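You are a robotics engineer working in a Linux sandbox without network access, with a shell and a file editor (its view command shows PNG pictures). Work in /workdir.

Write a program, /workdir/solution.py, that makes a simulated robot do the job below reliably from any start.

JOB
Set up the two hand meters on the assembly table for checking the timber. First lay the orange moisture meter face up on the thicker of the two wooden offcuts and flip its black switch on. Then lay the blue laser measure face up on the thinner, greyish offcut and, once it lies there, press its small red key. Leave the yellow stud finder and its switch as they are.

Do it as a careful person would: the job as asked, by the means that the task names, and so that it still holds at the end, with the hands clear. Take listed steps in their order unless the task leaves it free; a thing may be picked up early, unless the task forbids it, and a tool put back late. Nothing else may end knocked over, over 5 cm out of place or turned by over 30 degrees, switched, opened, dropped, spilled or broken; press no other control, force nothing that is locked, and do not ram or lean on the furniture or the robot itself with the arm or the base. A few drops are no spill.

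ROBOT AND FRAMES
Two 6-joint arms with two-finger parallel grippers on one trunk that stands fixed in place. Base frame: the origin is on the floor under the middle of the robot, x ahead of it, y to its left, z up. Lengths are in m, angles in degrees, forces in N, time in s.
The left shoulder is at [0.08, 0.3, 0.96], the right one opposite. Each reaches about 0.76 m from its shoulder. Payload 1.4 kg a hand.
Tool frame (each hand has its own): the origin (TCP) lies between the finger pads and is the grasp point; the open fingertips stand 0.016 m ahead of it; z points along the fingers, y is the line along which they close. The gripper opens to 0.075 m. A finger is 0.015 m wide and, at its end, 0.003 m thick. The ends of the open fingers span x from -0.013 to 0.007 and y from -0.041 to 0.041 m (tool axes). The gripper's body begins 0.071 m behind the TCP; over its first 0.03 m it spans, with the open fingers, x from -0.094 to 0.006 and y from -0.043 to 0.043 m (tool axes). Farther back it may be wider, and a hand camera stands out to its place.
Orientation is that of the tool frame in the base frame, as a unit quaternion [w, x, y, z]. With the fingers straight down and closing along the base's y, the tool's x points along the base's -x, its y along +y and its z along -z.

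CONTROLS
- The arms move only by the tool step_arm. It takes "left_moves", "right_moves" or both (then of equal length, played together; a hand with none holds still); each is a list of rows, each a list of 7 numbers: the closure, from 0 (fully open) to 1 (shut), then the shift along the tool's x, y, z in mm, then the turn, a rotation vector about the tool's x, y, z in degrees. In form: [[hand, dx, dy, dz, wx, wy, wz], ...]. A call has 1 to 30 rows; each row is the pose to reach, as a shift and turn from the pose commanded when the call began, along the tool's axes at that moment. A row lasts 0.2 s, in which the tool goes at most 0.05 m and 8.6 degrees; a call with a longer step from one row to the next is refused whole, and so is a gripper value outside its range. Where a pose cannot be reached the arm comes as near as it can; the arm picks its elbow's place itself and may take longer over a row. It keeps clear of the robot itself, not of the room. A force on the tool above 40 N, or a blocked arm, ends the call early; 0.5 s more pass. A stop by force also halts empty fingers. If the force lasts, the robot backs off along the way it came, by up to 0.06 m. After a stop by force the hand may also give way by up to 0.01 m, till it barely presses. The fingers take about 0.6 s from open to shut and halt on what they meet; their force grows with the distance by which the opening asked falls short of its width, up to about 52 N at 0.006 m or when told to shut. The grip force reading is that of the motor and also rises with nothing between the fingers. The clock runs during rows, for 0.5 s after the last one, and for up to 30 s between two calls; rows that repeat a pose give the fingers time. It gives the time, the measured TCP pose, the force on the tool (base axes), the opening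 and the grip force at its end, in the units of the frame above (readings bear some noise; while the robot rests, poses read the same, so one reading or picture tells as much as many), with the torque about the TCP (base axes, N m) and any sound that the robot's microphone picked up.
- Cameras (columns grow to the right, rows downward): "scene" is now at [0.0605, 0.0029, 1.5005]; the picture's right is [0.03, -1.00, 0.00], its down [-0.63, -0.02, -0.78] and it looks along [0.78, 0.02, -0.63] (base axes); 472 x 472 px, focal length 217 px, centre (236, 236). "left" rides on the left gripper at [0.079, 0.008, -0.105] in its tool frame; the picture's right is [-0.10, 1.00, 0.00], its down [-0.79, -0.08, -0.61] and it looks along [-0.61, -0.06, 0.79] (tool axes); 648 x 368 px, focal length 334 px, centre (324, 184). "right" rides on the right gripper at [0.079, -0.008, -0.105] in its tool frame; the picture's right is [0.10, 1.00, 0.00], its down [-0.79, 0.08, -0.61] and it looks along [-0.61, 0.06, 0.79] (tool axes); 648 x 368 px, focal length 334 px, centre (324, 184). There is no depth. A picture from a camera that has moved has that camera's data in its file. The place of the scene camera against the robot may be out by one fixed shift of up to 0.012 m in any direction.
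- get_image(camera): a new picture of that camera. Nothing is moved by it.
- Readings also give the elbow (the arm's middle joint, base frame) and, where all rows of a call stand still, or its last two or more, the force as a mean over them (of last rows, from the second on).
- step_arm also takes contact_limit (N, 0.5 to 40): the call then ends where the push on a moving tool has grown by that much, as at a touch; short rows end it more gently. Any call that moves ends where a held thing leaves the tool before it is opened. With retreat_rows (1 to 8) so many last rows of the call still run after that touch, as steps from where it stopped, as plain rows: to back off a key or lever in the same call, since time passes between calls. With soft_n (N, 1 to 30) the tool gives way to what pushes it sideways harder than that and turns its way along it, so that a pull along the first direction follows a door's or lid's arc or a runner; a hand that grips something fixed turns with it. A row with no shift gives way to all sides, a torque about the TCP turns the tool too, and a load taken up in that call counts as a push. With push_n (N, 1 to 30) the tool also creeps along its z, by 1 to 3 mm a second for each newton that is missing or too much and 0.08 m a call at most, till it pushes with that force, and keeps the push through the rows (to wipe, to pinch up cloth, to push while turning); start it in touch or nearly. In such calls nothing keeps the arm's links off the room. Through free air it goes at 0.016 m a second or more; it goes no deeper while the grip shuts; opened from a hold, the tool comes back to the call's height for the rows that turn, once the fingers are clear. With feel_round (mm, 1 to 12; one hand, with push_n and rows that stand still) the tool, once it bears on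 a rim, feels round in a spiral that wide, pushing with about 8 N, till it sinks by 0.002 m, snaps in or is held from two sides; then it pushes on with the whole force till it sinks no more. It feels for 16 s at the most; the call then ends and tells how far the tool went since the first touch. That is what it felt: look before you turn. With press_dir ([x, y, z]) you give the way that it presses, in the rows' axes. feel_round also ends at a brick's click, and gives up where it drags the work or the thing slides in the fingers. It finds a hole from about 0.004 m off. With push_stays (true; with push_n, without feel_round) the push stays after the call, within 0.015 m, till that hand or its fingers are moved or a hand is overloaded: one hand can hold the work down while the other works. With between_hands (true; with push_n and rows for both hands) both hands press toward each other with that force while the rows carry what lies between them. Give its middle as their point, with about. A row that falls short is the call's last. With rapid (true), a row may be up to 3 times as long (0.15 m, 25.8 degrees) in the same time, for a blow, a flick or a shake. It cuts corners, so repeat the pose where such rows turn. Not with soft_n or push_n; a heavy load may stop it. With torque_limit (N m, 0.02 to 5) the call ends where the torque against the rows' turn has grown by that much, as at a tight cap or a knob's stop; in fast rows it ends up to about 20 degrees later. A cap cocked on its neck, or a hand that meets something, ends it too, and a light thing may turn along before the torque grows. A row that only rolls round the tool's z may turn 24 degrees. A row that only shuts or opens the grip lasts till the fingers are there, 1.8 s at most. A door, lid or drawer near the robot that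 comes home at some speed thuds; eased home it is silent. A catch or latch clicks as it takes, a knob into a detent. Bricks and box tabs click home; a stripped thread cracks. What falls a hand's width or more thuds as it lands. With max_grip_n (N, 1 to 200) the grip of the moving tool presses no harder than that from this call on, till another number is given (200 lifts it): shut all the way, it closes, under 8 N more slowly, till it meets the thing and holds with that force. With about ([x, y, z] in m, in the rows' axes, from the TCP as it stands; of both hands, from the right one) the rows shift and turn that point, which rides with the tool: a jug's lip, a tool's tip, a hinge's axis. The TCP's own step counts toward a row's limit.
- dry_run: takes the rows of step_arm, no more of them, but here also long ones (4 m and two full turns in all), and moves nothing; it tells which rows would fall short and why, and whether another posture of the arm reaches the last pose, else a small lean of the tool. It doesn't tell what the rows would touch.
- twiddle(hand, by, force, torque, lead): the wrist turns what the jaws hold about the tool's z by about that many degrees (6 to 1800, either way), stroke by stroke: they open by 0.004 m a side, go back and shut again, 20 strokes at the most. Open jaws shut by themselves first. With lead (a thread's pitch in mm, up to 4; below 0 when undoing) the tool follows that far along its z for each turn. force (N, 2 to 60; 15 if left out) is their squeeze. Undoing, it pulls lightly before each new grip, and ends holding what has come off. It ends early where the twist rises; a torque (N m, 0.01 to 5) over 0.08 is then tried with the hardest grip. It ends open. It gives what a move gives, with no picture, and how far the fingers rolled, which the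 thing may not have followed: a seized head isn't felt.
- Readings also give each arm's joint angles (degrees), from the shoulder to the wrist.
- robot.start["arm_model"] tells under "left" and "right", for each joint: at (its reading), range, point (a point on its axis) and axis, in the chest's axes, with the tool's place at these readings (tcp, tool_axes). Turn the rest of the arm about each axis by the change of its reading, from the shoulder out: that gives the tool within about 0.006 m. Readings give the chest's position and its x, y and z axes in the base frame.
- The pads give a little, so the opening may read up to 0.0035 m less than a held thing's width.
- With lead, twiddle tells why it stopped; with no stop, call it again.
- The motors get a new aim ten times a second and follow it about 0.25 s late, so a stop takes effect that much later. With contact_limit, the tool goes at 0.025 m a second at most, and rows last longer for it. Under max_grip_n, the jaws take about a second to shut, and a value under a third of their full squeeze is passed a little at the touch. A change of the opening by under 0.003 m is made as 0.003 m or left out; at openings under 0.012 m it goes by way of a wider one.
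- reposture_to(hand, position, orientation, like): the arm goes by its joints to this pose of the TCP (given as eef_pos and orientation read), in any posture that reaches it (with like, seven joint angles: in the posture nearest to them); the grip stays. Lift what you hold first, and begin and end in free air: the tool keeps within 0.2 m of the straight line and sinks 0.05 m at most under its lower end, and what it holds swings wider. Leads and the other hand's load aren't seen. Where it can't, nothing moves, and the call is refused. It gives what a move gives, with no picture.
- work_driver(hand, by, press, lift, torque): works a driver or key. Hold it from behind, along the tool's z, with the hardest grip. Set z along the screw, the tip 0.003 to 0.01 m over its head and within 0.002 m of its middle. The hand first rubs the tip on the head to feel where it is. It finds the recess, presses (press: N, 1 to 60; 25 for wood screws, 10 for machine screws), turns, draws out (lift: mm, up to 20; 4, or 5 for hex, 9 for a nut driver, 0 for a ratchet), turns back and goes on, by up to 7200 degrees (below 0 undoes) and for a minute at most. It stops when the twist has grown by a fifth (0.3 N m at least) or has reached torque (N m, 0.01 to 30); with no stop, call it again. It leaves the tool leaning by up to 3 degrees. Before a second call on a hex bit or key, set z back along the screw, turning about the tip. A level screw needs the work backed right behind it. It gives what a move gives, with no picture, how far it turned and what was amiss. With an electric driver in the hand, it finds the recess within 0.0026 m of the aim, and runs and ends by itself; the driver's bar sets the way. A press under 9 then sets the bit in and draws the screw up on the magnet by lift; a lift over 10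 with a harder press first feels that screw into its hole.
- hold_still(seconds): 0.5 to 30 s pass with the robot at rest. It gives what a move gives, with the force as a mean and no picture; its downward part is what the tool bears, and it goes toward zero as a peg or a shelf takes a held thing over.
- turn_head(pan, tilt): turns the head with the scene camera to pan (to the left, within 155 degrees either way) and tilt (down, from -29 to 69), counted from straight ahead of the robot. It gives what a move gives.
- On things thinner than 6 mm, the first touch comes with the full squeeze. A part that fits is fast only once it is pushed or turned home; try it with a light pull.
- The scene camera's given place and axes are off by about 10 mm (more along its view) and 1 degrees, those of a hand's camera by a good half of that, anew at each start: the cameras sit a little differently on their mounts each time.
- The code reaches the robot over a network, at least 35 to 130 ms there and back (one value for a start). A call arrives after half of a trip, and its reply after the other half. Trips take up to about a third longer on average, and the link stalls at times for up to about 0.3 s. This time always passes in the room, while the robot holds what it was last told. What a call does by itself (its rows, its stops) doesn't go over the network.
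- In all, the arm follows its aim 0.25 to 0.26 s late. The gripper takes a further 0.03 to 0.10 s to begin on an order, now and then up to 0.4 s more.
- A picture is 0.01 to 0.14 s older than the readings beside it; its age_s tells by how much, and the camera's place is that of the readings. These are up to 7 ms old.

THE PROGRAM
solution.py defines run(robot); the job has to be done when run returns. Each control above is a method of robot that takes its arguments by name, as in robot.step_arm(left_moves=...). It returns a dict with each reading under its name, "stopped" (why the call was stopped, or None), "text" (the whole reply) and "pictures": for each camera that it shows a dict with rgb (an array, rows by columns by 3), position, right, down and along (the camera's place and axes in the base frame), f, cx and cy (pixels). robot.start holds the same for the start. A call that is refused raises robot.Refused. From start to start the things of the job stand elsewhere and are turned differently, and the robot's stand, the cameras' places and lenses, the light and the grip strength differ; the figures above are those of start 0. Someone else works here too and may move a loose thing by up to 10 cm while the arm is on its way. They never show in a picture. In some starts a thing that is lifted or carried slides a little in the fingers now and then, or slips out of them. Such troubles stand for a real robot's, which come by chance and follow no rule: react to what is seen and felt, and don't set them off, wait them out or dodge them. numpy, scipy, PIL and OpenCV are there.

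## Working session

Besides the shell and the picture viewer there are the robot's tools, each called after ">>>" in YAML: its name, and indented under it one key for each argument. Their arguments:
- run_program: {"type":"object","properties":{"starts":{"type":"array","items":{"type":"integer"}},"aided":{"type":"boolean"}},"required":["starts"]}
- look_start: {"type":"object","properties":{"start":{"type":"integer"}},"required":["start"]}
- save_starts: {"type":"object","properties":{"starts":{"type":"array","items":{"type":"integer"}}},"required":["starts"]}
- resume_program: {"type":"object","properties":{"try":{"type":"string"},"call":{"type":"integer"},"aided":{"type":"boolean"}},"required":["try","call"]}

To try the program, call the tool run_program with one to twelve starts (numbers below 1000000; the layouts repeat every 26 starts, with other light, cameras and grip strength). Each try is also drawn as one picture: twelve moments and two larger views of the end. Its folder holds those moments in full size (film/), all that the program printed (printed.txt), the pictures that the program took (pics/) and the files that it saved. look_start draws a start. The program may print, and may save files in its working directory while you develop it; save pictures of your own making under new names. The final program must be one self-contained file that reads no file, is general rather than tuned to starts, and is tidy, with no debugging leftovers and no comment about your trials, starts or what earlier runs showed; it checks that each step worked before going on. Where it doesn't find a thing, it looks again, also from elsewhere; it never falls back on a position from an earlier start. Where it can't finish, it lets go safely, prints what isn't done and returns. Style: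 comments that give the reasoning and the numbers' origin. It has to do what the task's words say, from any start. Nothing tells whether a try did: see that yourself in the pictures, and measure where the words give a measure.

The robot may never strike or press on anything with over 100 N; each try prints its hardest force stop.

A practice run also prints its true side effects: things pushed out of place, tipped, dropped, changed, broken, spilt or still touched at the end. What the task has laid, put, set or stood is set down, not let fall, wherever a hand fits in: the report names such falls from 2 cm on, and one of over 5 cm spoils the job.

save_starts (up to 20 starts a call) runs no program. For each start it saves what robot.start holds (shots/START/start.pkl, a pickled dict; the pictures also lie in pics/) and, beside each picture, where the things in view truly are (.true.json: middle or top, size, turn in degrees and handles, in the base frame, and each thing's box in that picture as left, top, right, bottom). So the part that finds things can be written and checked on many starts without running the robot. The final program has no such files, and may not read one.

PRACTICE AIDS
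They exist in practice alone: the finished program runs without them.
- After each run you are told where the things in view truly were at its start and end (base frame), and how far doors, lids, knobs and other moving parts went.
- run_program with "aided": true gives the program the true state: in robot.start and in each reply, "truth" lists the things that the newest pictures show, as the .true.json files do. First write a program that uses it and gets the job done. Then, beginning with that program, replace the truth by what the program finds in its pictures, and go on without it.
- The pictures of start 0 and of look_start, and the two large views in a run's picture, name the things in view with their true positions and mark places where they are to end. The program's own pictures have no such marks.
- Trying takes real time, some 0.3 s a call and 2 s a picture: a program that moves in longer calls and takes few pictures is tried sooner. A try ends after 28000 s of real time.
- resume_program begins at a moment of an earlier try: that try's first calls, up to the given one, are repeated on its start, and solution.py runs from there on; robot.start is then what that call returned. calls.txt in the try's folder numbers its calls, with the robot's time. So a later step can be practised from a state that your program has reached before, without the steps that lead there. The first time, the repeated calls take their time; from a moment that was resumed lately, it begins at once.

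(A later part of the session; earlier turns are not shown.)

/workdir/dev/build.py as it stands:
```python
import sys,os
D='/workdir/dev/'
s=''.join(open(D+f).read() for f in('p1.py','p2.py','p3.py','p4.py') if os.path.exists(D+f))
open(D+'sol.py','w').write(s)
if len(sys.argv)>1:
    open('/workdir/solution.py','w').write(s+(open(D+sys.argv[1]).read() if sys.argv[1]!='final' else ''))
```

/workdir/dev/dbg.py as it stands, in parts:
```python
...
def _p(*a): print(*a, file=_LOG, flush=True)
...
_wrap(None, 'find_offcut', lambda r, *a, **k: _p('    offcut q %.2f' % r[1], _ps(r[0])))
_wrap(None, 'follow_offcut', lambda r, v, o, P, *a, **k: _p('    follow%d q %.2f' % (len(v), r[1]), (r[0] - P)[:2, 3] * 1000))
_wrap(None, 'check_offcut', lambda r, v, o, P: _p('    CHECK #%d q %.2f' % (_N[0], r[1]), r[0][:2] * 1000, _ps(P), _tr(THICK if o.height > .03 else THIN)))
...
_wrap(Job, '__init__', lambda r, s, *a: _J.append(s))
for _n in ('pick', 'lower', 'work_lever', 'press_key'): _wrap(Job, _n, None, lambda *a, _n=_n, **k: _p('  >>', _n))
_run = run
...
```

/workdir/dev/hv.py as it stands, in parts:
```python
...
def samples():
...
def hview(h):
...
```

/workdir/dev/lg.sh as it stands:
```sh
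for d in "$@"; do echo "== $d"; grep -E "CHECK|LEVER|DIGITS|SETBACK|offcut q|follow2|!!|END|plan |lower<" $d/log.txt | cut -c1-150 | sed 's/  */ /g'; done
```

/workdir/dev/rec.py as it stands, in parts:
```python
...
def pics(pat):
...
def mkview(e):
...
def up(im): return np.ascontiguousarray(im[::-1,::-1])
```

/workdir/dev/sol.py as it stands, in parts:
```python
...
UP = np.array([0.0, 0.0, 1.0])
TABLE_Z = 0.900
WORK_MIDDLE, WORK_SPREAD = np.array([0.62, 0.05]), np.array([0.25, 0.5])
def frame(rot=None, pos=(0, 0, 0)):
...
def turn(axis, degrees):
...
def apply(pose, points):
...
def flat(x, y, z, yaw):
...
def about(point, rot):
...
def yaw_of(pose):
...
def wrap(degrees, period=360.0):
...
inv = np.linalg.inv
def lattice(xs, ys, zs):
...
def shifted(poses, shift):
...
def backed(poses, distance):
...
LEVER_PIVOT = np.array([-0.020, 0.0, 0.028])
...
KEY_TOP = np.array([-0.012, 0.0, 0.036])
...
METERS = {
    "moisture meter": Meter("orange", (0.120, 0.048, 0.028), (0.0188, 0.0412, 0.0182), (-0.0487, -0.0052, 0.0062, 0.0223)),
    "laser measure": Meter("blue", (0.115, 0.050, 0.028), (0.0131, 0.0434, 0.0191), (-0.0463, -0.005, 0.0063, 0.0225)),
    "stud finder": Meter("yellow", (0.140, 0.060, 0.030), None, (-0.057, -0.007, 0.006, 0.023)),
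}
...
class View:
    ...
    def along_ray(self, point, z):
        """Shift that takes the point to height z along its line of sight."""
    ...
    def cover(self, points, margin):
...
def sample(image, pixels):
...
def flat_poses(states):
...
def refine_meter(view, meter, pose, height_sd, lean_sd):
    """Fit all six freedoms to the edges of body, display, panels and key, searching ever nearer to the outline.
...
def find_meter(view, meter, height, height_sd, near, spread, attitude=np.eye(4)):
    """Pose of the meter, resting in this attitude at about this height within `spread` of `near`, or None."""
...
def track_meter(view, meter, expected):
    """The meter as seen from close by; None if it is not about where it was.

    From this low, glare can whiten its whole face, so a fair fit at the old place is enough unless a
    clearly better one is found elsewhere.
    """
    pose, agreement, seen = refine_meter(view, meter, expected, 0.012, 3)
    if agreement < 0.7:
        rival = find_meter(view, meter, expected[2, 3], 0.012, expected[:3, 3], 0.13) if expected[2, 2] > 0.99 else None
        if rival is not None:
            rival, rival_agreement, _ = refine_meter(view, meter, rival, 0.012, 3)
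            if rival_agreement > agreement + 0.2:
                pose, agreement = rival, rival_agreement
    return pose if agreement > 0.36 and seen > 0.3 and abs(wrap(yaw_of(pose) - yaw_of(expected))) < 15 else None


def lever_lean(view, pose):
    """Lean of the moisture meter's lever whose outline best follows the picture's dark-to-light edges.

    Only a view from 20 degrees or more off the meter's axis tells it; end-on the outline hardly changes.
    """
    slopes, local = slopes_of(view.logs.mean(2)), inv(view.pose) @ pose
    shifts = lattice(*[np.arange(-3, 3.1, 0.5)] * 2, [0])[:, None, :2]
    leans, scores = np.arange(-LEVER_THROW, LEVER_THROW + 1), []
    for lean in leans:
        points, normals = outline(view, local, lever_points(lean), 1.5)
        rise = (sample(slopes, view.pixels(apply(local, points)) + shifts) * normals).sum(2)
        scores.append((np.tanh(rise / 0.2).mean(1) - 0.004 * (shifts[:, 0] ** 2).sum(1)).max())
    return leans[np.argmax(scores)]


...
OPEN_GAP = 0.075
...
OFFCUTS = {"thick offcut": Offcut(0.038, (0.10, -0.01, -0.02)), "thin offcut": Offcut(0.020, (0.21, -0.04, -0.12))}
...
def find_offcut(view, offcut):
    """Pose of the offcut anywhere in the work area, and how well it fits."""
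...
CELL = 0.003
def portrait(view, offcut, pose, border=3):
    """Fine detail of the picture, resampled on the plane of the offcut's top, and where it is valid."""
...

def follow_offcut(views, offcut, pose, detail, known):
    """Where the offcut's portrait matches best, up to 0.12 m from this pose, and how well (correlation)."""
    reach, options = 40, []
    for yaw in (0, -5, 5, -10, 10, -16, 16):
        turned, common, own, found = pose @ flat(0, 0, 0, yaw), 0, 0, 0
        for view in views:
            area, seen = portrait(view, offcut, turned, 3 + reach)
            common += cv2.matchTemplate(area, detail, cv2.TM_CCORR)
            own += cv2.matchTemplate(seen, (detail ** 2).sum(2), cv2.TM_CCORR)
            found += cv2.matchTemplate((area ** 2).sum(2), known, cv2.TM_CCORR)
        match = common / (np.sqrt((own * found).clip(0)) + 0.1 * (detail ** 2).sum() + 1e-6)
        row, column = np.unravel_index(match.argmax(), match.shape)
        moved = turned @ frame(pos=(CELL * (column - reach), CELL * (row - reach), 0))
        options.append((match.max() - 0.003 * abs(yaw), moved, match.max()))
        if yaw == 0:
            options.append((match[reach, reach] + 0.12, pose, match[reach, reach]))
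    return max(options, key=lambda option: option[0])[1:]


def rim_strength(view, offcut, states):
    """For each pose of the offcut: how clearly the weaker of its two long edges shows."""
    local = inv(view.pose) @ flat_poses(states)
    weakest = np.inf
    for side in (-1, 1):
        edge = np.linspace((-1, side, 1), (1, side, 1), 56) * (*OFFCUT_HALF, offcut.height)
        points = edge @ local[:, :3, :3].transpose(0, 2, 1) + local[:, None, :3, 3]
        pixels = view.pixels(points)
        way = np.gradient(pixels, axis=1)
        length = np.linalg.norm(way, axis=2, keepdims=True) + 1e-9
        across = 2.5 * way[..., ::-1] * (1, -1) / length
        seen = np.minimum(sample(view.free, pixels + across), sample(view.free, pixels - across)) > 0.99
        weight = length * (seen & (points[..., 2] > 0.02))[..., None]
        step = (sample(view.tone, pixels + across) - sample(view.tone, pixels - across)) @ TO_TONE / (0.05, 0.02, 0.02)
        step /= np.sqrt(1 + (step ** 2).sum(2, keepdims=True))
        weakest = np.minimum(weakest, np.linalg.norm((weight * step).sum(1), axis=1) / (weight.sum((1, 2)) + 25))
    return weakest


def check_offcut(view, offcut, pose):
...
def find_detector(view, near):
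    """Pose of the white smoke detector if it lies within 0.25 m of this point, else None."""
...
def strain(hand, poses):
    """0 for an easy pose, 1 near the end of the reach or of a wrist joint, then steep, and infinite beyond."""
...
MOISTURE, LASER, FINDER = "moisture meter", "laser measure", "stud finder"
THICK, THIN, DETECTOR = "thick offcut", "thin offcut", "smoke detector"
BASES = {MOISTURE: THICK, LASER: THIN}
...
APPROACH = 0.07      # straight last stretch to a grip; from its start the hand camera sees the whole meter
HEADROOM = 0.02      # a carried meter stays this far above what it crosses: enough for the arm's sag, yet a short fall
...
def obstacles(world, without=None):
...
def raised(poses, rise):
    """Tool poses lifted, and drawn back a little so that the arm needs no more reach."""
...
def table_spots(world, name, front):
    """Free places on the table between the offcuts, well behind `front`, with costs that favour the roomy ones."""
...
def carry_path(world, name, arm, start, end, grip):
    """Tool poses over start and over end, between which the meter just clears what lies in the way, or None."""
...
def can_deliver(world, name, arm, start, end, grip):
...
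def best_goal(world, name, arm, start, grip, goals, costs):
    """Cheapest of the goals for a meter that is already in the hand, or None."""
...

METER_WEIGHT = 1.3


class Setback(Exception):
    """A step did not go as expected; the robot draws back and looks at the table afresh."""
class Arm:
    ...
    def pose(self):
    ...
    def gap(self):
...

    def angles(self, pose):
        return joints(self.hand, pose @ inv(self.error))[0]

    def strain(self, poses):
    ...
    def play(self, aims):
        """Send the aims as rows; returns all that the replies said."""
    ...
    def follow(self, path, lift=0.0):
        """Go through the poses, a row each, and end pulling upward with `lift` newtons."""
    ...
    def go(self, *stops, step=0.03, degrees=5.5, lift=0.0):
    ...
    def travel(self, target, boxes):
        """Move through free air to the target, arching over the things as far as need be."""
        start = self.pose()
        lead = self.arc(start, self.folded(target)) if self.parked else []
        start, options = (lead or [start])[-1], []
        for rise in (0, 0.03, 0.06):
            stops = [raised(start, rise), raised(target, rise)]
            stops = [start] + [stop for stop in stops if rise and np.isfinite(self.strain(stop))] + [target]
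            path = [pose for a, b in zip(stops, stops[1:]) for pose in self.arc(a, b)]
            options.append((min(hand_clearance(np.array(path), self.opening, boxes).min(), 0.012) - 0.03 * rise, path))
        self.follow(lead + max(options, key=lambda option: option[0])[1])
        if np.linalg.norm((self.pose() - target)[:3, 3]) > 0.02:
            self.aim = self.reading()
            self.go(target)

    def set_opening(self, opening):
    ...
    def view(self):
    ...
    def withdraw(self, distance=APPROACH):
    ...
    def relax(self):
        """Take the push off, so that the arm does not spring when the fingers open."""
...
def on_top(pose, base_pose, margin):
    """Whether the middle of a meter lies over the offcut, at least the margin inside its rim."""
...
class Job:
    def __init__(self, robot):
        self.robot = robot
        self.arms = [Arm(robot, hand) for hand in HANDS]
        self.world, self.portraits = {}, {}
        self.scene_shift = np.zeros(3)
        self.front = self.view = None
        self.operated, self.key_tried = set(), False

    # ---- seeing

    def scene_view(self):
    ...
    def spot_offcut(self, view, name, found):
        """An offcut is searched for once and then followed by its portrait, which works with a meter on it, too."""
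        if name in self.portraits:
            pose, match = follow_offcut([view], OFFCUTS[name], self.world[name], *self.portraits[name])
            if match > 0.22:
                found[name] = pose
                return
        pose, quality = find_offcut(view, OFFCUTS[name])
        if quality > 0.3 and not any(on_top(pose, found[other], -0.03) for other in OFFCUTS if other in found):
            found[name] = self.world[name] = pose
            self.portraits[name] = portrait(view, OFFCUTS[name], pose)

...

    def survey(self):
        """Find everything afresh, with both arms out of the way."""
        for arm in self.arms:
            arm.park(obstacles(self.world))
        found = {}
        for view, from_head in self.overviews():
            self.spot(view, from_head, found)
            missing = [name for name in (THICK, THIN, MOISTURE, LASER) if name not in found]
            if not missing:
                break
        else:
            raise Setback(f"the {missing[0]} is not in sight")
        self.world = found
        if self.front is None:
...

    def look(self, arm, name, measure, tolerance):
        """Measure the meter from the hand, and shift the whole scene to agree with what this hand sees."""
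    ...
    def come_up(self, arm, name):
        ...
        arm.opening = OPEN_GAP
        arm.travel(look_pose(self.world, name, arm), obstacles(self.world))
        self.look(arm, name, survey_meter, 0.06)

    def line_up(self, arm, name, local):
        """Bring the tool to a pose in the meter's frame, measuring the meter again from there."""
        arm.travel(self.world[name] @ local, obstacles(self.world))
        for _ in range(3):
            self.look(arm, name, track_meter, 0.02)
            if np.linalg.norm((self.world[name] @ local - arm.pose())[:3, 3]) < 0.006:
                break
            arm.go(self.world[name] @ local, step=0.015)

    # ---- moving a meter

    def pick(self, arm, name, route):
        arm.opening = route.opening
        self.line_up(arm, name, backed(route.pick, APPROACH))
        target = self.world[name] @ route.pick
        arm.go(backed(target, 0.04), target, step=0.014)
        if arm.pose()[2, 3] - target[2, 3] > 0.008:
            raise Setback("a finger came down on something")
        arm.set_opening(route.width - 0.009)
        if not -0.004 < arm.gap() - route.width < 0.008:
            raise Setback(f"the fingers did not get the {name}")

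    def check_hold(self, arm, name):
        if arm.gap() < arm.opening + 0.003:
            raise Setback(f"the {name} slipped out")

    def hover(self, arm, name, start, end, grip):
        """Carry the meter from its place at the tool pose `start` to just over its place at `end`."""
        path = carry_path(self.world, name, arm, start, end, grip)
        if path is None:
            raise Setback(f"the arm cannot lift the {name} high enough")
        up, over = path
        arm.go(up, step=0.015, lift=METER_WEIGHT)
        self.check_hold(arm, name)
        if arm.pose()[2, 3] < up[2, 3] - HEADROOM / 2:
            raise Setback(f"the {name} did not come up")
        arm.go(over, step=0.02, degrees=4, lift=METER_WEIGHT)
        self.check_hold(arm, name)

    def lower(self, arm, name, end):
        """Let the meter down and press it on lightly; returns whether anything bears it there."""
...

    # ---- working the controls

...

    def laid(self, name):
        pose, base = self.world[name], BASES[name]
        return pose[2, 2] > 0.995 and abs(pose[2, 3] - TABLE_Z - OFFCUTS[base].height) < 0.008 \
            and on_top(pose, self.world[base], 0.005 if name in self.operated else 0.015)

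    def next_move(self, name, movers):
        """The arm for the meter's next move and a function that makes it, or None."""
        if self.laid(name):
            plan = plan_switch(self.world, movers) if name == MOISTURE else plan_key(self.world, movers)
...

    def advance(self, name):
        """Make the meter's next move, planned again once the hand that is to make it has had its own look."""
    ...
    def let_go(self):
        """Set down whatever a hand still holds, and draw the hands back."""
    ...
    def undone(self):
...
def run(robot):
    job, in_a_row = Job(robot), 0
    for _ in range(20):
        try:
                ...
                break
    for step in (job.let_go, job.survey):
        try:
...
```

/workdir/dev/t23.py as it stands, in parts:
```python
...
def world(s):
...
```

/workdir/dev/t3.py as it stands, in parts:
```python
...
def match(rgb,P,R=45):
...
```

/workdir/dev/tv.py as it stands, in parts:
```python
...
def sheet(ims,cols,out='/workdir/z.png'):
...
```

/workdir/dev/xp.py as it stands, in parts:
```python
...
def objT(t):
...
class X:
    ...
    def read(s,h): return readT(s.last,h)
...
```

View /workdir/z.png

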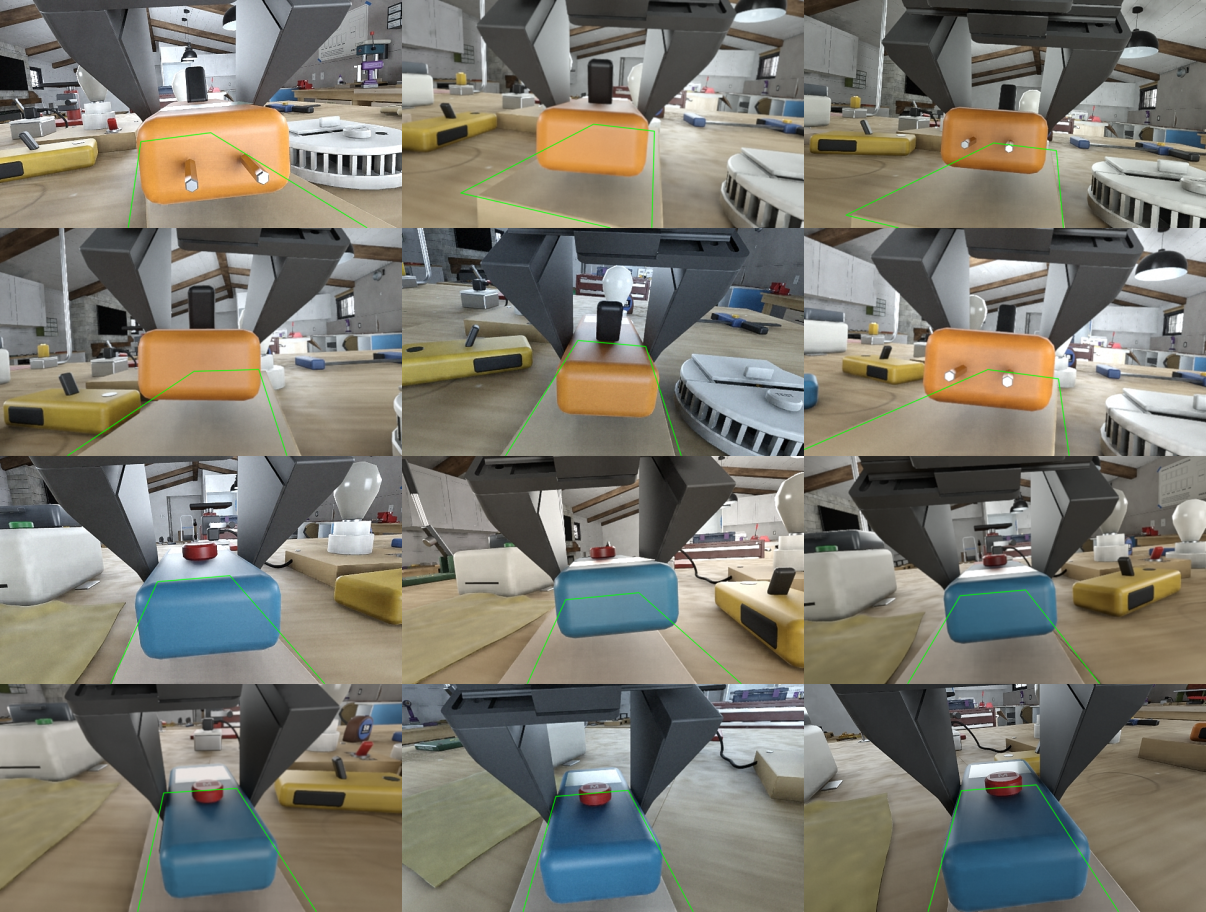

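```bash
cd /workdir/dev && cat > t45.py <<'E'
from hv import *
def rim2(view, offcut, states, K):
    local = inv(view.pose) @ flat_poses(states)
    weakest = np.inf; insides=[]
    for side in (-1, 1):
        edge = np.linspace((-1, side, 1), (1, side, 1), 56) * (*OFFCUT_HALF, offcut.height)
        points = edge @ local[:, :3, :3].transpose(0, 2, 1) + local[:, None, :3, 3]
        pixels = view.pixels(points)
        way = np.gradient(pixels, axis=1)
        length = np.linalg.norm(way, axis=2, keepdims=True) + 1e-9
        inward = side * way[..., ::-1] * (1, -1) / length
        seen = np.minimum(sample(view.free, pixels + 8*inward), sample(view.free, pixels - 3*inward)) > 0.99
        weight = length * (seen & (points[..., 2] > 0.02))[..., None]
        far,inner,outer=(sample(view.tone, pixels + k*inward) @ TO_TONE for k in (7.5,2.5,-2.5))
        step = (inner-outer) / (0.05, 0.02, 0.02)
        step /= np.sqrt(1 + (step ** 2).sum(2, keepdims=True))
        tot=weight.sum((1,2))
        m=(weight*step).sum(1)/(tot[:,None]+25)
        insides.append((weight*far).sum(1)/(tot[:,None]+1e-6))
        K.append((m,tot))
        weakest = np.minimum(weakest, np.linalg.norm(m, axis=1))
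    return weakest,insides
def chk(view,offcut,pose):
    offsets = lattice(np.arange(-0.024, 0.0241, 0.0012), np.arange(-0.006, 0.0061, 0.002), np.arange(-6, 6.1))
    states = np.c_[pose[:3, 3] + offsets[:, :1] * pose[:3, 1] + offsets[:, 1:2] * UP, yaw_of(pose) + offsets[:, 2]]
    K=[];s,ins=rim2(view,offcut,states,K);k=s.argmax()
    return offsets[k,0]*pose[:3,1],s[k],[i[k] for i in ins],[x[0][k] for x in K],[x[1][k] for x in K]
if __name__=='__main__':
  np.set_printoptions(precision=2)
  for h in samples():
    b=BASES[h['name']];P=h['world'][b];v=hview(h)
    s,q,ins,m,tot=chk(v,OFFCUTS[b],shifted(P,h['shift']))
    T=objT(h['tr'][b]);l=((h['shift']+s)@P[:3,:3]*1000)*np.sign(P[0,0])
    if q>.5 or not h['shift'].any(): print(h['run'],b[:5],'BAD' if abs(l[1])>20 else '   ','(%d,%d) %.2f'%(l[0],l[1],q),*ins,'|',m[0][:1],m[1][:1],int(min(tot)))
E
python3 t45.py | sed 's/  */ /g;s/0\./\./g'
```

```text
221 thick (0,-6) .60 [-.04 -.01 -.01] [-.2 .01 -.01] | [-.69] [-.57] 38
221 thick (-29,-4) .53 [ .01 -.01 -.01] [-.33 .03 . ] | [-.52] [-.56] 33
221 thick (-15,13) .55 [-.1 -.07 -.11] [-.42 .03 .01] | [-.04] [-.54] 32
221 thick (9,9) .59 [-.29 -.07 -.11] [-.38 .02 .01] | [-.11] [-.59] 37
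221 thin (0,0) .73 [-.03 .02 -. ] [-.17 .02 -.02] | [-.44] [-.58] 70
222 thick (0,0) .45 [-.01 .01 .02] [ .05 -.03 -.06] | [-.39] [-.16] 117
222 thick (-40,-12) .53 [-.04 .01 .01] [-.16 -.01 -.04] | [-.49] [-.69] 79
222 thick (-17,-15) .72 [-.07 .02 .05] [-.17 . -.02] | [-.65] [-.05] 81
222 thin (0,13) .75 [-. .01 -.02] [-.2 .06 .08] | [-.61] [-.49] 80
222 thin (-57,12) .59 [ .08 -. -.03] [-.33 .06 .06] | [-.35] [-.41] 59
223 thick (0,2) .40 [ .14 -.04 -.07] [.02 .01 .03] | [.19] [-.28] 102
223 thick (74,5) .68 [ .07 -.01 -. ] [-.11 .04 .1 ] | [.08] [-.58] 79
223 thick (-23,-3) .52 [-. -.03 -.06] [-.04 .01 .03] | [-.07] [-.42] 69
223 thick (34,-9) .71 [-.11 -.02 -.05] [-.2 .04 .08] | [.49] [-.6] 73
223 thin (0,3) .76 [-.07 .01 -.01] [-.15 -.02 -.07] | [-.5] [-.62] 86
223 thin (-61,8) .66 [ .09 -.01 -.02] [-.18 -.03 .09] | [-.65] [-.64] 91
223 thin (-85,9) .58 [ .09 -.01 -.02] [-.14 -.04 .06] | [-.56] [-.64] 58
223 thin (-85,4) .64 [ .1 -.01 -.02] [-.08 -.04 .08] | [-.63] [-.51] 100
224 thick (0,-4) .77 [-.67 .14 .52] [-.12 .02 .02] | [-.53] [-.54] 112
224 thick BAD (-5,-28) .66 [-.52 .1 .48] [-.29 .03 .04] | [-.51] [-.22] 72
224 thick (8,-10) .70 [-.58 .1 .48] [.04 .03 .07] | [-.44] [.39] 73
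224 thick (-35,-8) .67 [-.47 .08 .34] [-.25 .02 -.01] | [-.54] [-.55] 72
224 thick (-28,-5) .58 [-.53 .09 .16] [-.01 -. -. ] | [-.5] [-.57] 84
224 thick (-72,-7) .52 [-.39 .05 .21] [-.2 -. -.03] | [-.49] [-.47] 70
224 thin (0,5) .72 [-.08 .01 -.01] [-.16 .02 -.01] | [-.49] [-.66] 67
224 thin (37,5) .72 [-.19 .02 .02] [-.19 .01 -.01] | [-.52] [-.55] 67
224 thin BAD (27,87) .65 [-.08 -. -.01] [-.31 .03 .15] | [.58] [-.63] 84
224 thin (-48,3) .61 [-.12 .01 .01] [-.16 .01 -. ] | [-.35] [-.53] 46
224 thin (-46,1) .56 [-.05 . . ] [-.23 .02 .02] | [-.34] [-.43] 32
225 thick (0,1) .77 [-.39 -.01 -.03] [-.12 -. -. ] | [-.77] [-.76] 98
225 thick (18,-2) .58 [-.37 -.01 -.02] [-.09 -. -. ] | [-.58] [-.73] 35
225 thick (-53,2) .59 [-.09 -. .01] [-.04 -.01 -.02] | [-.63] [-.53] 56
225 thin (0,7) .58 [-.1 -. -.01] [-.21 .03 .03] | [-.5] [-.22] 34
226 thick (0,3) .68 [-.09 .01 .03] [-.12 -.03 -.05] | [-.6] [-.72] 75
226 thick (31,2) .69 [-.13 .02 .05] [-.04 -.01 -.01] | [-.74] [-.66] 75
226 thick BAD (25,-20) .63 [-.22 .04 .06] [-.31 .07 .06] | [-.61] [.34] 65
226 thick (30,5) .69 [-.1 .02 .03] [-.05 -.02 -.03] | [-.64] [-.35] 74
226 thick (-16,-7) .66 [-.08 .01 .02] [-.21 .03 .03] | [-.74] [.26] 58
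226 thin (0,-7) .40 [-.17 .01 -.01] [ .04 -. -. ] | [.39] [.55] 25
226 thin (52,-9) .74 [-.2 . -.04] [-.08 . . ] | [-.62] [-.44] 74
226 thin (-54,-2) .57 [-.13 -.01 -.03] [ .15 -.06 -.1 ] | [-.46] [-.07] 33
226 thin (46,-4) .62 [-.25 .01 -.01] [-.1 -. .01] | [-.5] [.65] 41
```

```bash
cd /workdir/dev && cat > t46.py <<'E'
from rec import *
# line-up looks: fit with different lean priors, compare with truth yaw / position consistency
res=[]
for e in pics('02[034]_*'):
    if e['cam']=='scene' or not e['tr']: continue
    w=e['who']
    if 'look' not in w or 'come_up' in w[-4:]: continue
    n=min(BASES,key=lambda n:np.linalg.norm(e['world'][n][:3,3]-e['arm']['pose'][:3,3]))
    X=e['world'][n];T=objT(e['tr'][n])
    if np.linalg.norm((X-T)[:2,3])>.03 or X[2,2]<.999: continue
    v=mkview(e);o=[]
    for sd in (3,1.5,.7):
        P,q,seen=refine_meter(v,METERS[n],X,.012 if sd==3 else .005,sd)
        o+=[q,np.degrees(np.arccos(P[2,2])),wrap(yaw_of(P)-yaw_of(X)),np.linalg.norm((P-X)[:2,3])*1000,(P-X)[2,3]*1000]
    res.append((e['run'][-3:],e['n'],o))
A=np.array([r[2] for r in res]);np.set_printoptions(precision=2)
print(len(A))
for k in range(3):
    print(np.percentile(abs(A[:,5*k:5*k+5]),[5,50,90,97,100],axis=0).T.tolist().__repr__()[:0],np.percentile(abs(A[:,5*k:5*k+5]),[5,50,90,97,100],axis=0).T.round(2).tolist())
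for r in res:
    o=r[2]
    if o[1]>3.2 or o[0]<.5 or abs(o[2])>3: print(r[0],r[1],np.array(o).round(1).tolist())
E
python3 t46.py
```

```text
93
 [[0.5, 0.75, 0.98, 1.0, 1.0], [0.14, 1.22, 2.85, 6.24, 7.06], [0.02, 0.28, 0.95, 3.23, 4.55], [0.52, 2.56, 6.06, 7.3, 9.99], [0.09, 1.15, 3.54, 5.41, 7.67]]
 [[0.5, 0.73, 0.98, 1.0, 1.0], [0.1, 0.88, 1.83, 2.29, 3.2], [0.02, 0.28, 0.78, 1.2, 3.22], [0.51, 2.49, 5.85, 7.19, 9.73], [0.11, 1.19, 3.51, 5.24, 7.56]]
 [[0.48, 0.73, 0.98, 0.99, 1.0], [0.07, 0.5, 0.98, 1.33, 1.61], [0.02, 0.29, 0.76, 1.38, 3.1], [0.52, 2.41, 5.59, 6.85, 9.52], [0.12, 1.15, 3.39, 5.2, 7.31]]
204 71 [0.5, 1.9, 0.3, 1.5, -5.9, 0.5, 1.1, -0.4, 0.9, -5.6, 0.5, 0.3, -0.6, 0.9, -5.3]
215 92 [0.5, 1.7, 0.6, 6.1, -2.7, 0.5, 1.2, 0.6, 5.9, -2.6, 0.4, 0.4, 0.6, 5.7, -2.5]
218 10 [0.4, 2.4, 1.6, 5.1, 5.4, 0.4, 1.6, 1.9, 4.7, 5.4, 0.4, 0.6, 2.2, 4.4, 5.7]
218 19 [0.7, 6.9, 2.3, 4.0, -0.7, 0.4, 1.6, 3.2, 3.3, 4.6, 0.4, 0.5, 3.1, 3.4, 4.9]
218 21 [0.6, 5.8, -3.1, 1.4, 2.8, 0.5, 0.5, -1.2, 1.0, -1.8, 0.5, 0.2, -1.1, 1.1, -2.1]
218 39 [0.5, 1.2, 0.4, 4.5, 2.3, 0.5, 0.7, 0.4, 4.4, 2.3, 0.5, 0.2, 0.3, 4.3, 2.2]
222 10 [0.8, 7.1, -4.0, 2.9, -5.6, 0.5, 1.2, 0.6, 5.3, 1.2, 0.5, 0.4, -0.2, 4.5, 1.3]
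222 12 [0.6, 6.0, 3.6, 1.5, 2.9, 0.6, 0.8, 1.1, 2.2, -1.7, 0.6, 0.2, 0.8, 2.4, -2.2]
222 14 [0.8, 7.1, -4.6, 2.7, -3.1, 0.5, 0.3, 0.2, 3.2, 3.4, 0.5, 0.1, 0.1, 3.1, 3.5]
226 10 [0.6, 3.3, -1.3, 3.5, 0.3, 0.7, 1.6, -0.4, 3.9, 3.8, 0.7, 0.8, -0.5, 3.6, 3.4]
226 12 [0.9, 3.4, 0.8, 2.8, 3.2, 0.9, 3.2, 0.7, 2.8, 3.1, 0.7, 1.3, 0.3, 2.7, 1.7]
```

```bash
cd /workdir/dev && cat > t47.py <<'E'
import re,glob,sys,numpy as np
from collections import defaultdict
D=defaultdict(list);N=0
for f in sorted(glob.glob('/workdir/runs/'+sys.argv[1]+'/log.txt')):
    t=open(f).read()
    for blk in t.split('SURVEY')[1:]:
        N+=1;rows={}
        for l in blk.split('\n')[1:8]:
            m=re.match(r'\s+(\w+)\s+\((\S+) (\S+) (\S+) y(\S+) up (\S+)\) T\[(\S+) (\S+) (\S+) y(\S+) t(\S+)\]',l)
            if m and m[1]!='look': rows[m[1]]=(float(m[2])-float(m[7]),float(m[3])-float(m[8]),float(m[5])-float(m[10]))
        if not rows: continue
        med=np.median([r[:2] for r in rows.values()],0)
        for k,r in rows.items():
            d=np.linalg.norm(r[:2]-med);per=360 if k in('moist','laser') else 180;y=abs((r[2]+per/2)%per-per/2)*(k!='smoke')
            D[k].append(d)
            if d>.025 or y>12: print(f.split('/')[-2],blk[:4],k,'%.3f %.0f'%(d,y))
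print(N,{k:(len(v),round(float(np.percentile(v,90)),3)) for k,v in D.items()})
E
python3 t47.py '02[034]_*'
```

```text
020_start204  #6  stud 0.469 4
020_start204  #26 stud 0.464 3
020_start204  #61 stud 0.471 7
020_start204  #67 stud 0.467 6
020_start204  #86 stud 0.465 5
020_start204  #10 stud 0.464 6
020_start205  #6  stud 0.549 14
020_start205  #31 stud 0.513 13
020_start205  #53 stud 0.512 14
020_start205  #72 stud 0.512 12
020_start205  #88 stud 0.514 12
020_start207  #6  stud 0.422 18
020_start207  #15 stud 0.438 20
020_start207  #33 stud 0.410 20
020_start207  #55 stud 0.426 18
020_start207  #74 stud 0.411 20
020_start207  #90 stud 0.429 17
023_start213  #6  stud 0.625 8
023_start213  #6  smoke 0.031 0
023_start213  #31 stud 0.630 6
023_start213  #49 thick 0.049 2
023_start213  #49 stud 0.628 5
023_start213  #49 smoke 0.030 0
023_start213  #79 thick 0.049 2
023_start213  #79 stud 0.628 6
023_start213  #79 smoke 0.029 0
023_start213  #98 thick 0.051 2
023_start213  #98 stud 0.628 5
023_start213  #98 smoke 0.033 0
023_start213  #11 thick 0.050 2
023_start213  #11 stud 0.625 3
023_start213  #11 smoke 0.033 0
023_start214  #10 stud 0.605 47
023_start215  #8  stud 0.355 78
023_start215  #27 stud 0.406 3
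023_start215  #69 stud 0.387 1
023_start215  #88 stud 0.443 3
023_start215  #10 stud 0.387 2
023_start216  #6  stud 0.539 9
023_start216  #26 stud 0.538 7
023_start216  #50 stud 0.538 9
023_start216  #59 stud 0.539 10
023_start216  #78 stud 0.538 9
023_start216  #94 stud 0.539 8
023_start217  #6  stud 0.441 17
023_start217  #24 stud 0.438 17
023_start217  #48 stud 0.439 17
023_start217  #67 stud 0.445 17
023_start217  #83 stud 0.441 17
023_start219  #6  stud 0.431 24
023_start219  #15 stud 0.428 23
023_start219  #30 stud 0.427 24
023_start219  #56 stud 0.426 25
023_start219  #80 stud 0.428 25
023_start219  #99 stud 0.426 25
023_start219  #11 stud 0.426 24
023_start220  #6  stud 0.611 85
023_start220  #24 stud 0.610 84
023_start220  #54 stud 0.558 87
023_start220  #69 stud 0.612 86
023_start220  #87 stud 0.610 87
023_start220  #10 stud 0.613 83
023_start220  #12 stud 0.614 83
024_start221  #6  stud 0.393 8
024_start221  #15 stud 0.393 8
024_start221  #58 stud 0.392 7
024_start221  #10 stud 0.389 5
024_start222  #6  stud 0.330 88
024_start222  #22 stud 0.357 89
024_start222  #40 stud 0.333 85
024_start222  #82 stud 0.336 85
024_start222  #12 stud 0.331 86
024_start223  #6  stud 0.360 19
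024_start223  #51 stud 0.360 20
024_start223  #96 stud 0.363 20
024_start224  #6  stud 0.389 10
024_start224  #49 stud 0.400 82
024_start224  #91 stud 0.390 11
024_start225  #6  stud 0.440 24
024_start225  #48 stud 0.428 28
024_start225  #91 stud 0.474 23
92 {'thin': (92, 0.015), 'thick': (92, 0.011), 'moist': (92, 0.011), 'laser': (92, 0.011), 'stud': (92, 0.611), 'smoke': (87, 0.013)}
```

```bash
cd /workdir/dev && grep -E "follow1|SURVEY|thick|moist \(" ../runs/023_start213/log.txt | cut -c1-110 | sed 's/  */ /g' | head -24; python3 - <<'E'
from rec import *
ims=[]
for pat,n in(('023_start213',49),('023_start216',6),('023_start220',6)):
  for e in pics(pat):
    if e['n']==n:
        v=mkview(e)
        im=v.rgb.astype(np.uint8)[150:300,90:400]
        y=(np.dstack([v.maps['yellow']]*3)*255).astype(np.uint8)[150:300,90:400]
        ims.append(cv2.resize(np.vstack([im,y]),None,fx=1.6,fy=1.6,interpolation=cv2.INTER_CUBIC))
sheet(ims,3)
E
```

```text
SURVEY #6 shift [0. 0. 0.] 
 thick (0.609 -0.306 0.900 y171 up 0) T[0.574 -0.275 0.919 y172 t0] 
 moist (0.681 -0.180 0.900 y165 up 0) T[0.627 -0.153 0.914 y166 t0] 
 follow1 q 0.70 [0. 0.]
 follow1 q 0.72 [-30.6 -77.1]
SURVEY #31 shift [-48.1 28.1 0. ] 
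 thick (0.626 -0.343 0.900 y171 up 0) T[0.633 -0.332 0.919 y173 t0] 
 moist (0.661 -0.258 0.900 y164 up 0) T[0.653 -0.251 0.914 y163 t0] 
 follow1 q 0.70 [0. 0.]
 follow1 q 0.41 [53.2 9.7]
SURVEY #49 shift [-50.8 35.5 0. ] 
 thick (0.677 -0.326 0.900 y171 up 0) T[0.633 -0.332 0.919 y173 t0] 
 moist (0.622 -0.336 0.938 y169 up 0) T[0.621 -0.332 0.952 y169 t0] 
 follow1 q 0.70 [0. 0.]
 follow1 q 0.43 [0. 0.]
SURVEY #79 shift [-45.3 42.3 0. ] 
 thick (0.682 -0.319 0.900 y171 up 0) T[0.633 -0.332 0.919 y173 t0] 
 moist (0.628 -0.325 0.939 y171 up 0) T[0.621 -0.329 0.952 y171 t0] 
 follow1 q 0.59 [0. 0.]
 follow1 q 0.42 [0. 0.]
SURVEY #98 shift [-44.8 3.9 0. ] 
 thick (0.683 -0.358 0.900 y171 up 0) T[0.633 -0.332 0.919 y173 t0] 
 moist (0.629 -0.364 0.938 y170 up 0) T[0.621 -0.329 0.952 y171 t0] 
 follow1 q 0.59 [0. 0.]
```

View /workdir/z.png

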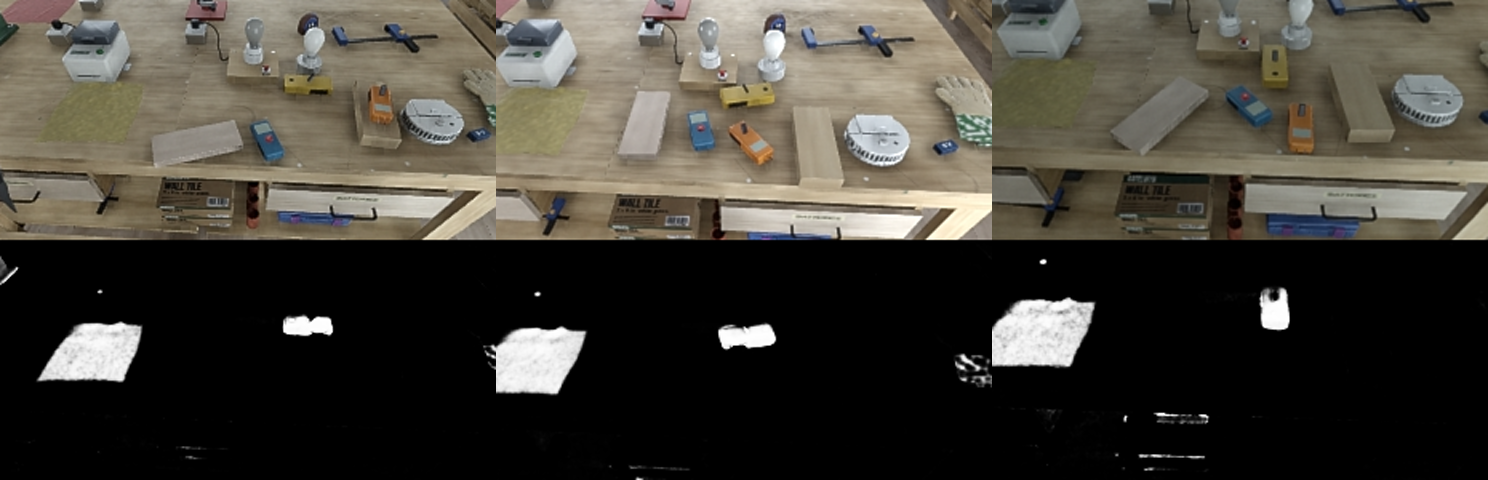

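```bash
cd /workdir/dev && cp p?.py old/ && python3 - <<'E'
import re
def sub(f,a,b):
    s=open(f).read(); assert s.count(a)==1,(f,a,s.count(a)); open(f,'w').write(s.replace(a,b))
def between(f,a,b,new):
    s=open(f).read(); i=s.index(a); j=s.index(b,i); open(f,'w').write(s[:i]+new+s[j:])
between('p1.py','    pose, agreement, seen = refine_meter(view, meter, expected, 0.012, 3)\n    if agreement < 0.7','def lever_lean','''    pose, agreement, seen = refine_meter(view, meter, expected, 0.005, 1.2)
    if agreement < 0.7 and expected[2, 2] > 0.99:
        rival = find_meter(view, meter, expected[2, 3], 0.005, expected[:3, 3], 0.13)
        if rival is not None:
            if abs(wrap(yaw_of(rival) - yaw_of(expected))) > 90:
                rival = rival @ flat(0, 0, 0, 180)
            rival, rival_agreement, _ = refine_meter(view, meter, rival, 0.005, 1.2)
            if rival_agreement > agreement + 0.15:
                pose, agreement = rival, rival_agreement
    return pose if agreement > 0.33 and seen > 0.3 and abs(wrap(yaw_of(pose) - yaw_of(expected))) < 15 else None


''')
between('p1.py','def follow_offcut','def rim_strength','''def follow_offcut(view, offcut, pose, detail, known):
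    """Where the offcut's portrait matches best, up to 0.12 m from this pose, and how well (correlation)."""
    reach, options = 40, []
    for yaw in (0, -5, 5, -10, 10, -16, 16):
        turned = pose @ flat(0, 0, 0, yaw)
        area, seen = portrait(view, offcut, turned, 3 + reach)
        common, own, found = (cv2.matchTemplate(image, template, cv2.TM_CCORR) for image, template in (
            (area, detail), (seen, (detail ** 2).sum(2)), ((area ** 2).sum(2), known)))
        match = common / (np.sqrt((own * found).clip(0)) + 0.1 * (detail ** 2).sum() + 1e-6)
        row, column = np.unravel_index(match.argmax(), match.shape)
        moved = turned @ frame(pos=(CELL * (column - reach), CELL * (row - reach), 0))
        options.append((match.max() - 0.003 * abs(yaw), moved, match.max()))
        if yaw == 0:
            options.append((match[reach, reach] + 0.12, pose, match[reach, reach]))
    return max(options, key=lambda option: option[0])[1:]


''')
between('p4.py','        if name in self.portraits:','    def survey(self)','''        offcut, match = OFFCUTS[name], 0.0
        if name in self.portraits:
            pose, match = follow_offcut(view, offcut, self.world[name], *self.portraits[name])
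        if match < 0.22:
            pose, quality = find_offcut(view, offcut)
            if quality < 0.3 or any(on_top(pose, found[other], -0.03) for other in OFFCUTS if other in found):
                return
        if pose is not self.world.get(name):
            self.portraits[name] = portrait(view, offcut, pose)
        found[name] = self.world[name] = pose

    def spot(self, view, from_head, found):
        """Add what this picture shows to the things found so far."""
        meters = {name: find_meter(view, METERS[name], TABLE_Z, 0.002, WORK_MIDDLE, WORK_SPREAD) for name in BASES}
        meters = {name: pose for name, pose in meters.items() if pose is not None}
        for name, pose in meters.items():
            view.cover(apply(pose, METERS[name].hull), 2)
        for name in (THIN, THICK):
            if from_head and name not in found:
                self.spot_offcut(view, name, found)
        if THICK not in found or THIN not in found:
            return
        for name, pose in meters.items():
            for base, offcut in OFFCUTS.items():
                middle = apply(pose, 0.02 * UP)
                lifted = shifted(pose, view.along_ray(middle, middle[2] + offcut.height))
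                if on_top(lifted, found[base], 0.0):
                    meters[name] = lifted
            found.setdefault(name, meters[name])
        if from_head:
            right, left = sorted(found[base][1, 3] for base in OFFCUTS)
            finder = find_meter(view, METERS[FINDER], TABLE_Z, 0.002, (WORK_MIDDLE[0], (left + right) / 2),
                                (WORK_SPREAD[0], (left - right) / 2 + 0.02))
            for name, pose in ((FINDER, finder), (DETECTOR, find_detector(view, found[THICK][:3, 3]))):
                if pose is not None:
                    found.setdefault(name, pose)

''')
sub('p4.py','METER_WEIGHT = 1.3\n','METER_WEIGHT = 1.7\nGIVE = 0.0075\n')
sub('p4.py','survey_meter, 0.06)','survey_meter, 0.055 + 0.025 * self.setbacks)')
sub('p4.py','        self.operated, self.key_tried = set(), False\n','        self.operated, self.key_tried = set(), False\n        self.setbacks = 0\n')
between('p4.py','    def line_up(','    # ---- working the controls','''    def line_up(self, arm, name, local):
        """Bring the tool to a pose in the meter's frame, measuring the meter again from there."""
        arm.travel(self.world[name] @ local, obstacles(self.world))
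        for _ in range(3):
            self.look(arm, name, track_meter, 0.02)
            if arm.miss(self.world[name] @ local) < 0.006:
                break
            arm.go(self.world[name] @ local, step=0.015)
        if arm.miss(self.world[name] @ local) > 0.015:
            raise Setback(f"the arm cannot line up with the {name}")

    # ---- moving a meter

    def pick(self, arm, name, route):
        arm.opening = route.opening
        self.line_up(arm, name, backed(route.pick, APPROACH))
        target = self.world[name] @ route.pick
        arm.go(backed(target, 0.04), target, step=0.014)
        if arm.miss(target) > 0.01:
            raise Setback(f"the fingers did not come down round the {name}")
        arm.set_opening(route.width - 0.009)
        if not -0.004 < arm.gap() - route.width < 0.008:
            raise Setback(f"the fingers did not get the {name}")

    def check_hold(self, arm, name):
        if arm.gap() < arm.opening + 0.003:
            raise Setback(f"the {name} slipped out")

    def hover(self, arm, name, start, end, grip):
        """Carry the meter from its place at the tool pose `start` to just over its place at `end`."""
        path = carry_path(self.world, name, arm, start, end, grip)
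        if path is None:
            raise Setback(f"the arm cannot lift the {name} high enough")
        (up, over), load = path, METER_WEIGHT
        for _ in range(3):
            arm.go(up, step=0.015, lift=load)
            self.check_hold(arm, name)
            sag = up[2, 3] - arm.pose()[2, 3]
            if sag < 0.006:
                break
            load += sag / GIVE
        if sag > HEADROOM / 2:
            raise Setback(f"the {name} did not come up")
        arm.go(over, step=0.02, degrees=4, lift=load)
        self.check_hold(arm, name)

    def touch_down(self, arm, name, end):
        """Let the meter down and press it on lightly; returns whether it rests at the height of its place."""
        arm.go(end, step=0.005, lift=METER_WEIGHT)
        self.check_hold(arm, name)
        arm.follow([shifted(end, -0.002 * k * UP) for k in (1, 2, 3, 4)], lift=-1.2)
        return -0.012 < arm.pose()[2, 3] - end[2, 3] < 0.017

    def release(self, arm):
        arm.relax()
        arm.set_opening(min(arm.gap() + 0.018, OPEN_GAP))
        arm.withdraw()

    def lay_on_offcut(self, arm, name, end, grip):
        """Touch down on the offcut if it is still under the hovering meter; returns whether it was."""
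        base = self.world[BASES[name]]
        view = arm.view()
        view.cover(apply(arm.pose() @ inv(grip), METERS[name].hull), 8)
        shift, strength = check_offcut(view, OFFCUTS[BASES[name]], base)
        if strength > 0.55:
            return self.touch_down(arm, name, shifted(end, shift))
        start = end
        for side in (-1, 1):
            beside = shifted(end, 0.028 * side * base[:3, 1])
            if can_deliver(self.world, name, arm, start, beside, grip):
                self.hover(arm, name, start, beside, grip)
                if not self.touch_down(arm, name, beside):
                    return False
                start = beside
        self.hover(arm, name, start, end, grip)
        return self.touch_down(arm, name, end)

    def lay_aside(self, arm, name, end, grip):
        """Touch down on the table, well away from the offcut, which may lie 0.1 m to any side of where it was."""
        base = BASES[name]
        pose, match = follow_offcut(self.scene_view(), OFFCUTS[base], self.world[base], *self.portraits[base])
        spots, costs = table_spots({**self.world, base: pose} if match > 0.45 else self.world, name, self.front)
        costs += ((0.18 - np.abs(apply(inv(self.world[base]), spots[:, :3, 3])[:, 1])).clip(0) / 0.03) ** 2
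        for _ in range(3):
            start = shifted(arm.pose(), max(end[2, 3] - arm.pose()[2, 3], 0) * UP)
            spot = best_goal(self.world, name, arm, start, grip, spots, costs)
            if spot is None:
                break
            end = spot @ grip
            self.hover(arm, name, start, end, grip)
            if self.touch_down(arm, name, end):
                return
            costs[np.linalg.norm((spots - spot)[:, :2, 3], axis=1) < 0.06] = np.inf
        raise Setback(f"there is no free place for the {name}")

    def relocate(self, arm, name, route):
        base, grip = BASES[name], route.grip
        on_base = inv(self.world[base]) @ route.goal
        self.pick(arm, name, route)
        goal = self.world[base] @ on_base
        end = goal @ grip
        self.hover(arm, name, self.world[name] @ route.pick, end, grip)
        if not (self.lay_on_offcut(arm, name, end, grip) if on_top(goal, self.world[base], 0)
                else self.touch_down(arm, name, end)):
            self.lay_aside(arm, name, end, grip)
        self.world[name] = arm.pose() @ inv(grip)
        self.release(arm)

''')
sub('p4.py','''    def angles(self, pose):''','''    def miss(self, target):
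        return np.linalg.norm((self.pose() - target)[:3, 3])

    def angles(self, pose):''')
sub('p4.py','np.linalg.norm((self.pose() - target)[:3, 3]) > 0.02','self.miss(target) > 0.02')
between('p4.py','    def laid(self','    def next_move','''    def laid(self, name):
        """Whether the meter lies face up on its offcut, and if its control is still to be worked, with that over wood."""
        pose, base = self.world[name], self.world[BASES[name]]
        control = pose @ frame(pos=LEVER_PIVOT if name == MOISTURE else KEY_TOP)
        return pose[2, 2] > 0.995 and abs(pose[2, 3] - TABLE_Z - OFFCUTS[BASES[name]].height) < 0.008 \\
            and on_top(pose, base, 0.005) and (name in self.operated or on_top(pose, base, 0.015) and on_top(control, base, 0.01))

''')
between('p4.py','    job, in_a_row = Job','    for step in (job.let_go','''    job = Job(robot)
    for _ in range(24):
        try:
            job.let_go()
            job.survey()
            if not job.undone():
                return
            job.advance(job.undone()[0])
            job.setbacks = 0
        except Setback as setback:
            print(f"Setback: {setback}.")
            job.setbacks += 1
            if job.setbacks == 6:
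                break
''')
s=open('dbg.py').read()
s=s.replace("follow%d q %.2f' % (len(v), r[1])","follow q %.2f' % r[1]").replace("'pick', 'lower',","'pick', 'touch_down', 'lay_aside',")
open('dbg.py','w').write(s)
E
echo 'for d in "$@"; do echo "== $d"; grep -E "CHECK|LEVER|DIGITS|SETBACK|!!|END|lay_aside$|touch_down<f" $d/log.txt | cut -c1-130 | sed "s/  */ /g;s/touch_down<f n4 lift -1.2 miss/td/;s/ D 0.*//;s/ None.*//;s/(0\..*//" | tr "\n" ";"; echo; done' > lg.sh
python3 build.py dbg.py && python3 -m pyflakes sol.py 2>&1 | head; cat > t48.py <<'E'
from rec import *
class J(Job):
    def __init__(s): s.world={};s.portraits={}
bad=0;n=0
for e in pics('02[034]_*'):
    if e['cam']!='scene' or 'survey' not in e['who'] or e['n']>8: continue
    j=J();f={};j.spot(mkview(e),True,f);n+=1
    if FINDER not in f: print(e['run'],e['n'],'none',len(f));continue
    d=(f[FINDER]-objT(e['tr'][FINDER]))[:2,3]-(f[LASER]-objT(e['tr'][LASER]))[:2,3]
    print('%.0f/%.0f'%(np.linalg.norm(d)*1000,wrap(yaw_of(f[FINDER])-yaw_of(objT(e['tr'][FINDER])),180)),end=' ')
E
python3 t48.py
```

```text
python3.13: No module named pyflakes
15/-1 4/-1 2/-6 2/0 17/6 3/1 023_start215 6 none 1
3/1 9/-0 4/1 3/-1 0/1 6/-2 12/2 7/-2 8/-2 9/4 7/1 0/2 
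```

```bash
cd /workdir/dev && cat > inj_tail.py <<'E'

_DONE = set()
_lay = Job.lay_on_offcut
def _inj(self, arm, name, end, grip):
    if name in _DONE: return _lay(self, arm, name, end, grip)
    _DONE.add(name)
    seed = int(abs(self.robot.start['left_ft_force'][0]) * 10 + abs(self.robot.start['right_ft_force'][1]) * 100 + abs(end[0, 3]) * 1e5)
    rng = np.random.default_rng(seed); base = BASES[name]; B = self.world[base]
    kind = KINDS[name][seed % len(KINDS[name])]
    inward = B[:3, 1] * np.sign(B[1, 1]) * (1 if name == MOISTURE else -1)
    near = -B[:3, 0] * np.sign(B[0, 0])
    centre = (B[:3, 3] - (end @ inv(grip))[:3, 3]) * (1, 1, 0)
    _p('INJECT', name, kind)
    if kind == 'belief':
        sh = inward * rng.uniform(.04, .08) + near * rng.uniform(0, .03)
        self.world[base] = shifted(B, sh); e2 = shifted(end, sh)
        arm.go(raised(e2, HEADROOM), step=.02, lift=METER_WEIGHT)
        return _lay(self, arm, name, e2, grip)
    if kind == 'edge': e2 = shifted(end, inward * rng.uniform(.05, .062))
    if kind == 'end': e2 = shifted(end, centre + near * rng.uniform(.118, .13))
    if kind == 'roll':
        M = end @ inv(grip); e2 = None
        for s in (1, -1):
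            e3 = shifted(M @ about(METERS[name].middle, turn('x', 62 * s)), inward * .11 + UP * (0.04 - OFFCUTS[base].height)) @ grip
            if e2 is None or arm.strain(e3) < arm.strain(e2): e2 = e3
        arm.go(shifted(e2, .04 * UP), step=.02, lift=METER_WEIGHT); arm.go(e2, step=.01, lift=METER_WEIGHT)
    else: arm.go(shifted(e2, .012 * UP), step=.02, lift=METER_WEIGHT)
    arm.set_opening(OPEN_GAP); arm.play([arm.aim] * 3)
    raise Setback('injected ' + kind)
Job.lay_on_offcut = _inj
E
(cat dbg.py; echo "KINDS={MOISTURE:['belief','edge'],LASER:['belief','roll']}"; cat inj_tail.py) > inj.py; python3 build.py inj.py
```

```text
(no output)
```

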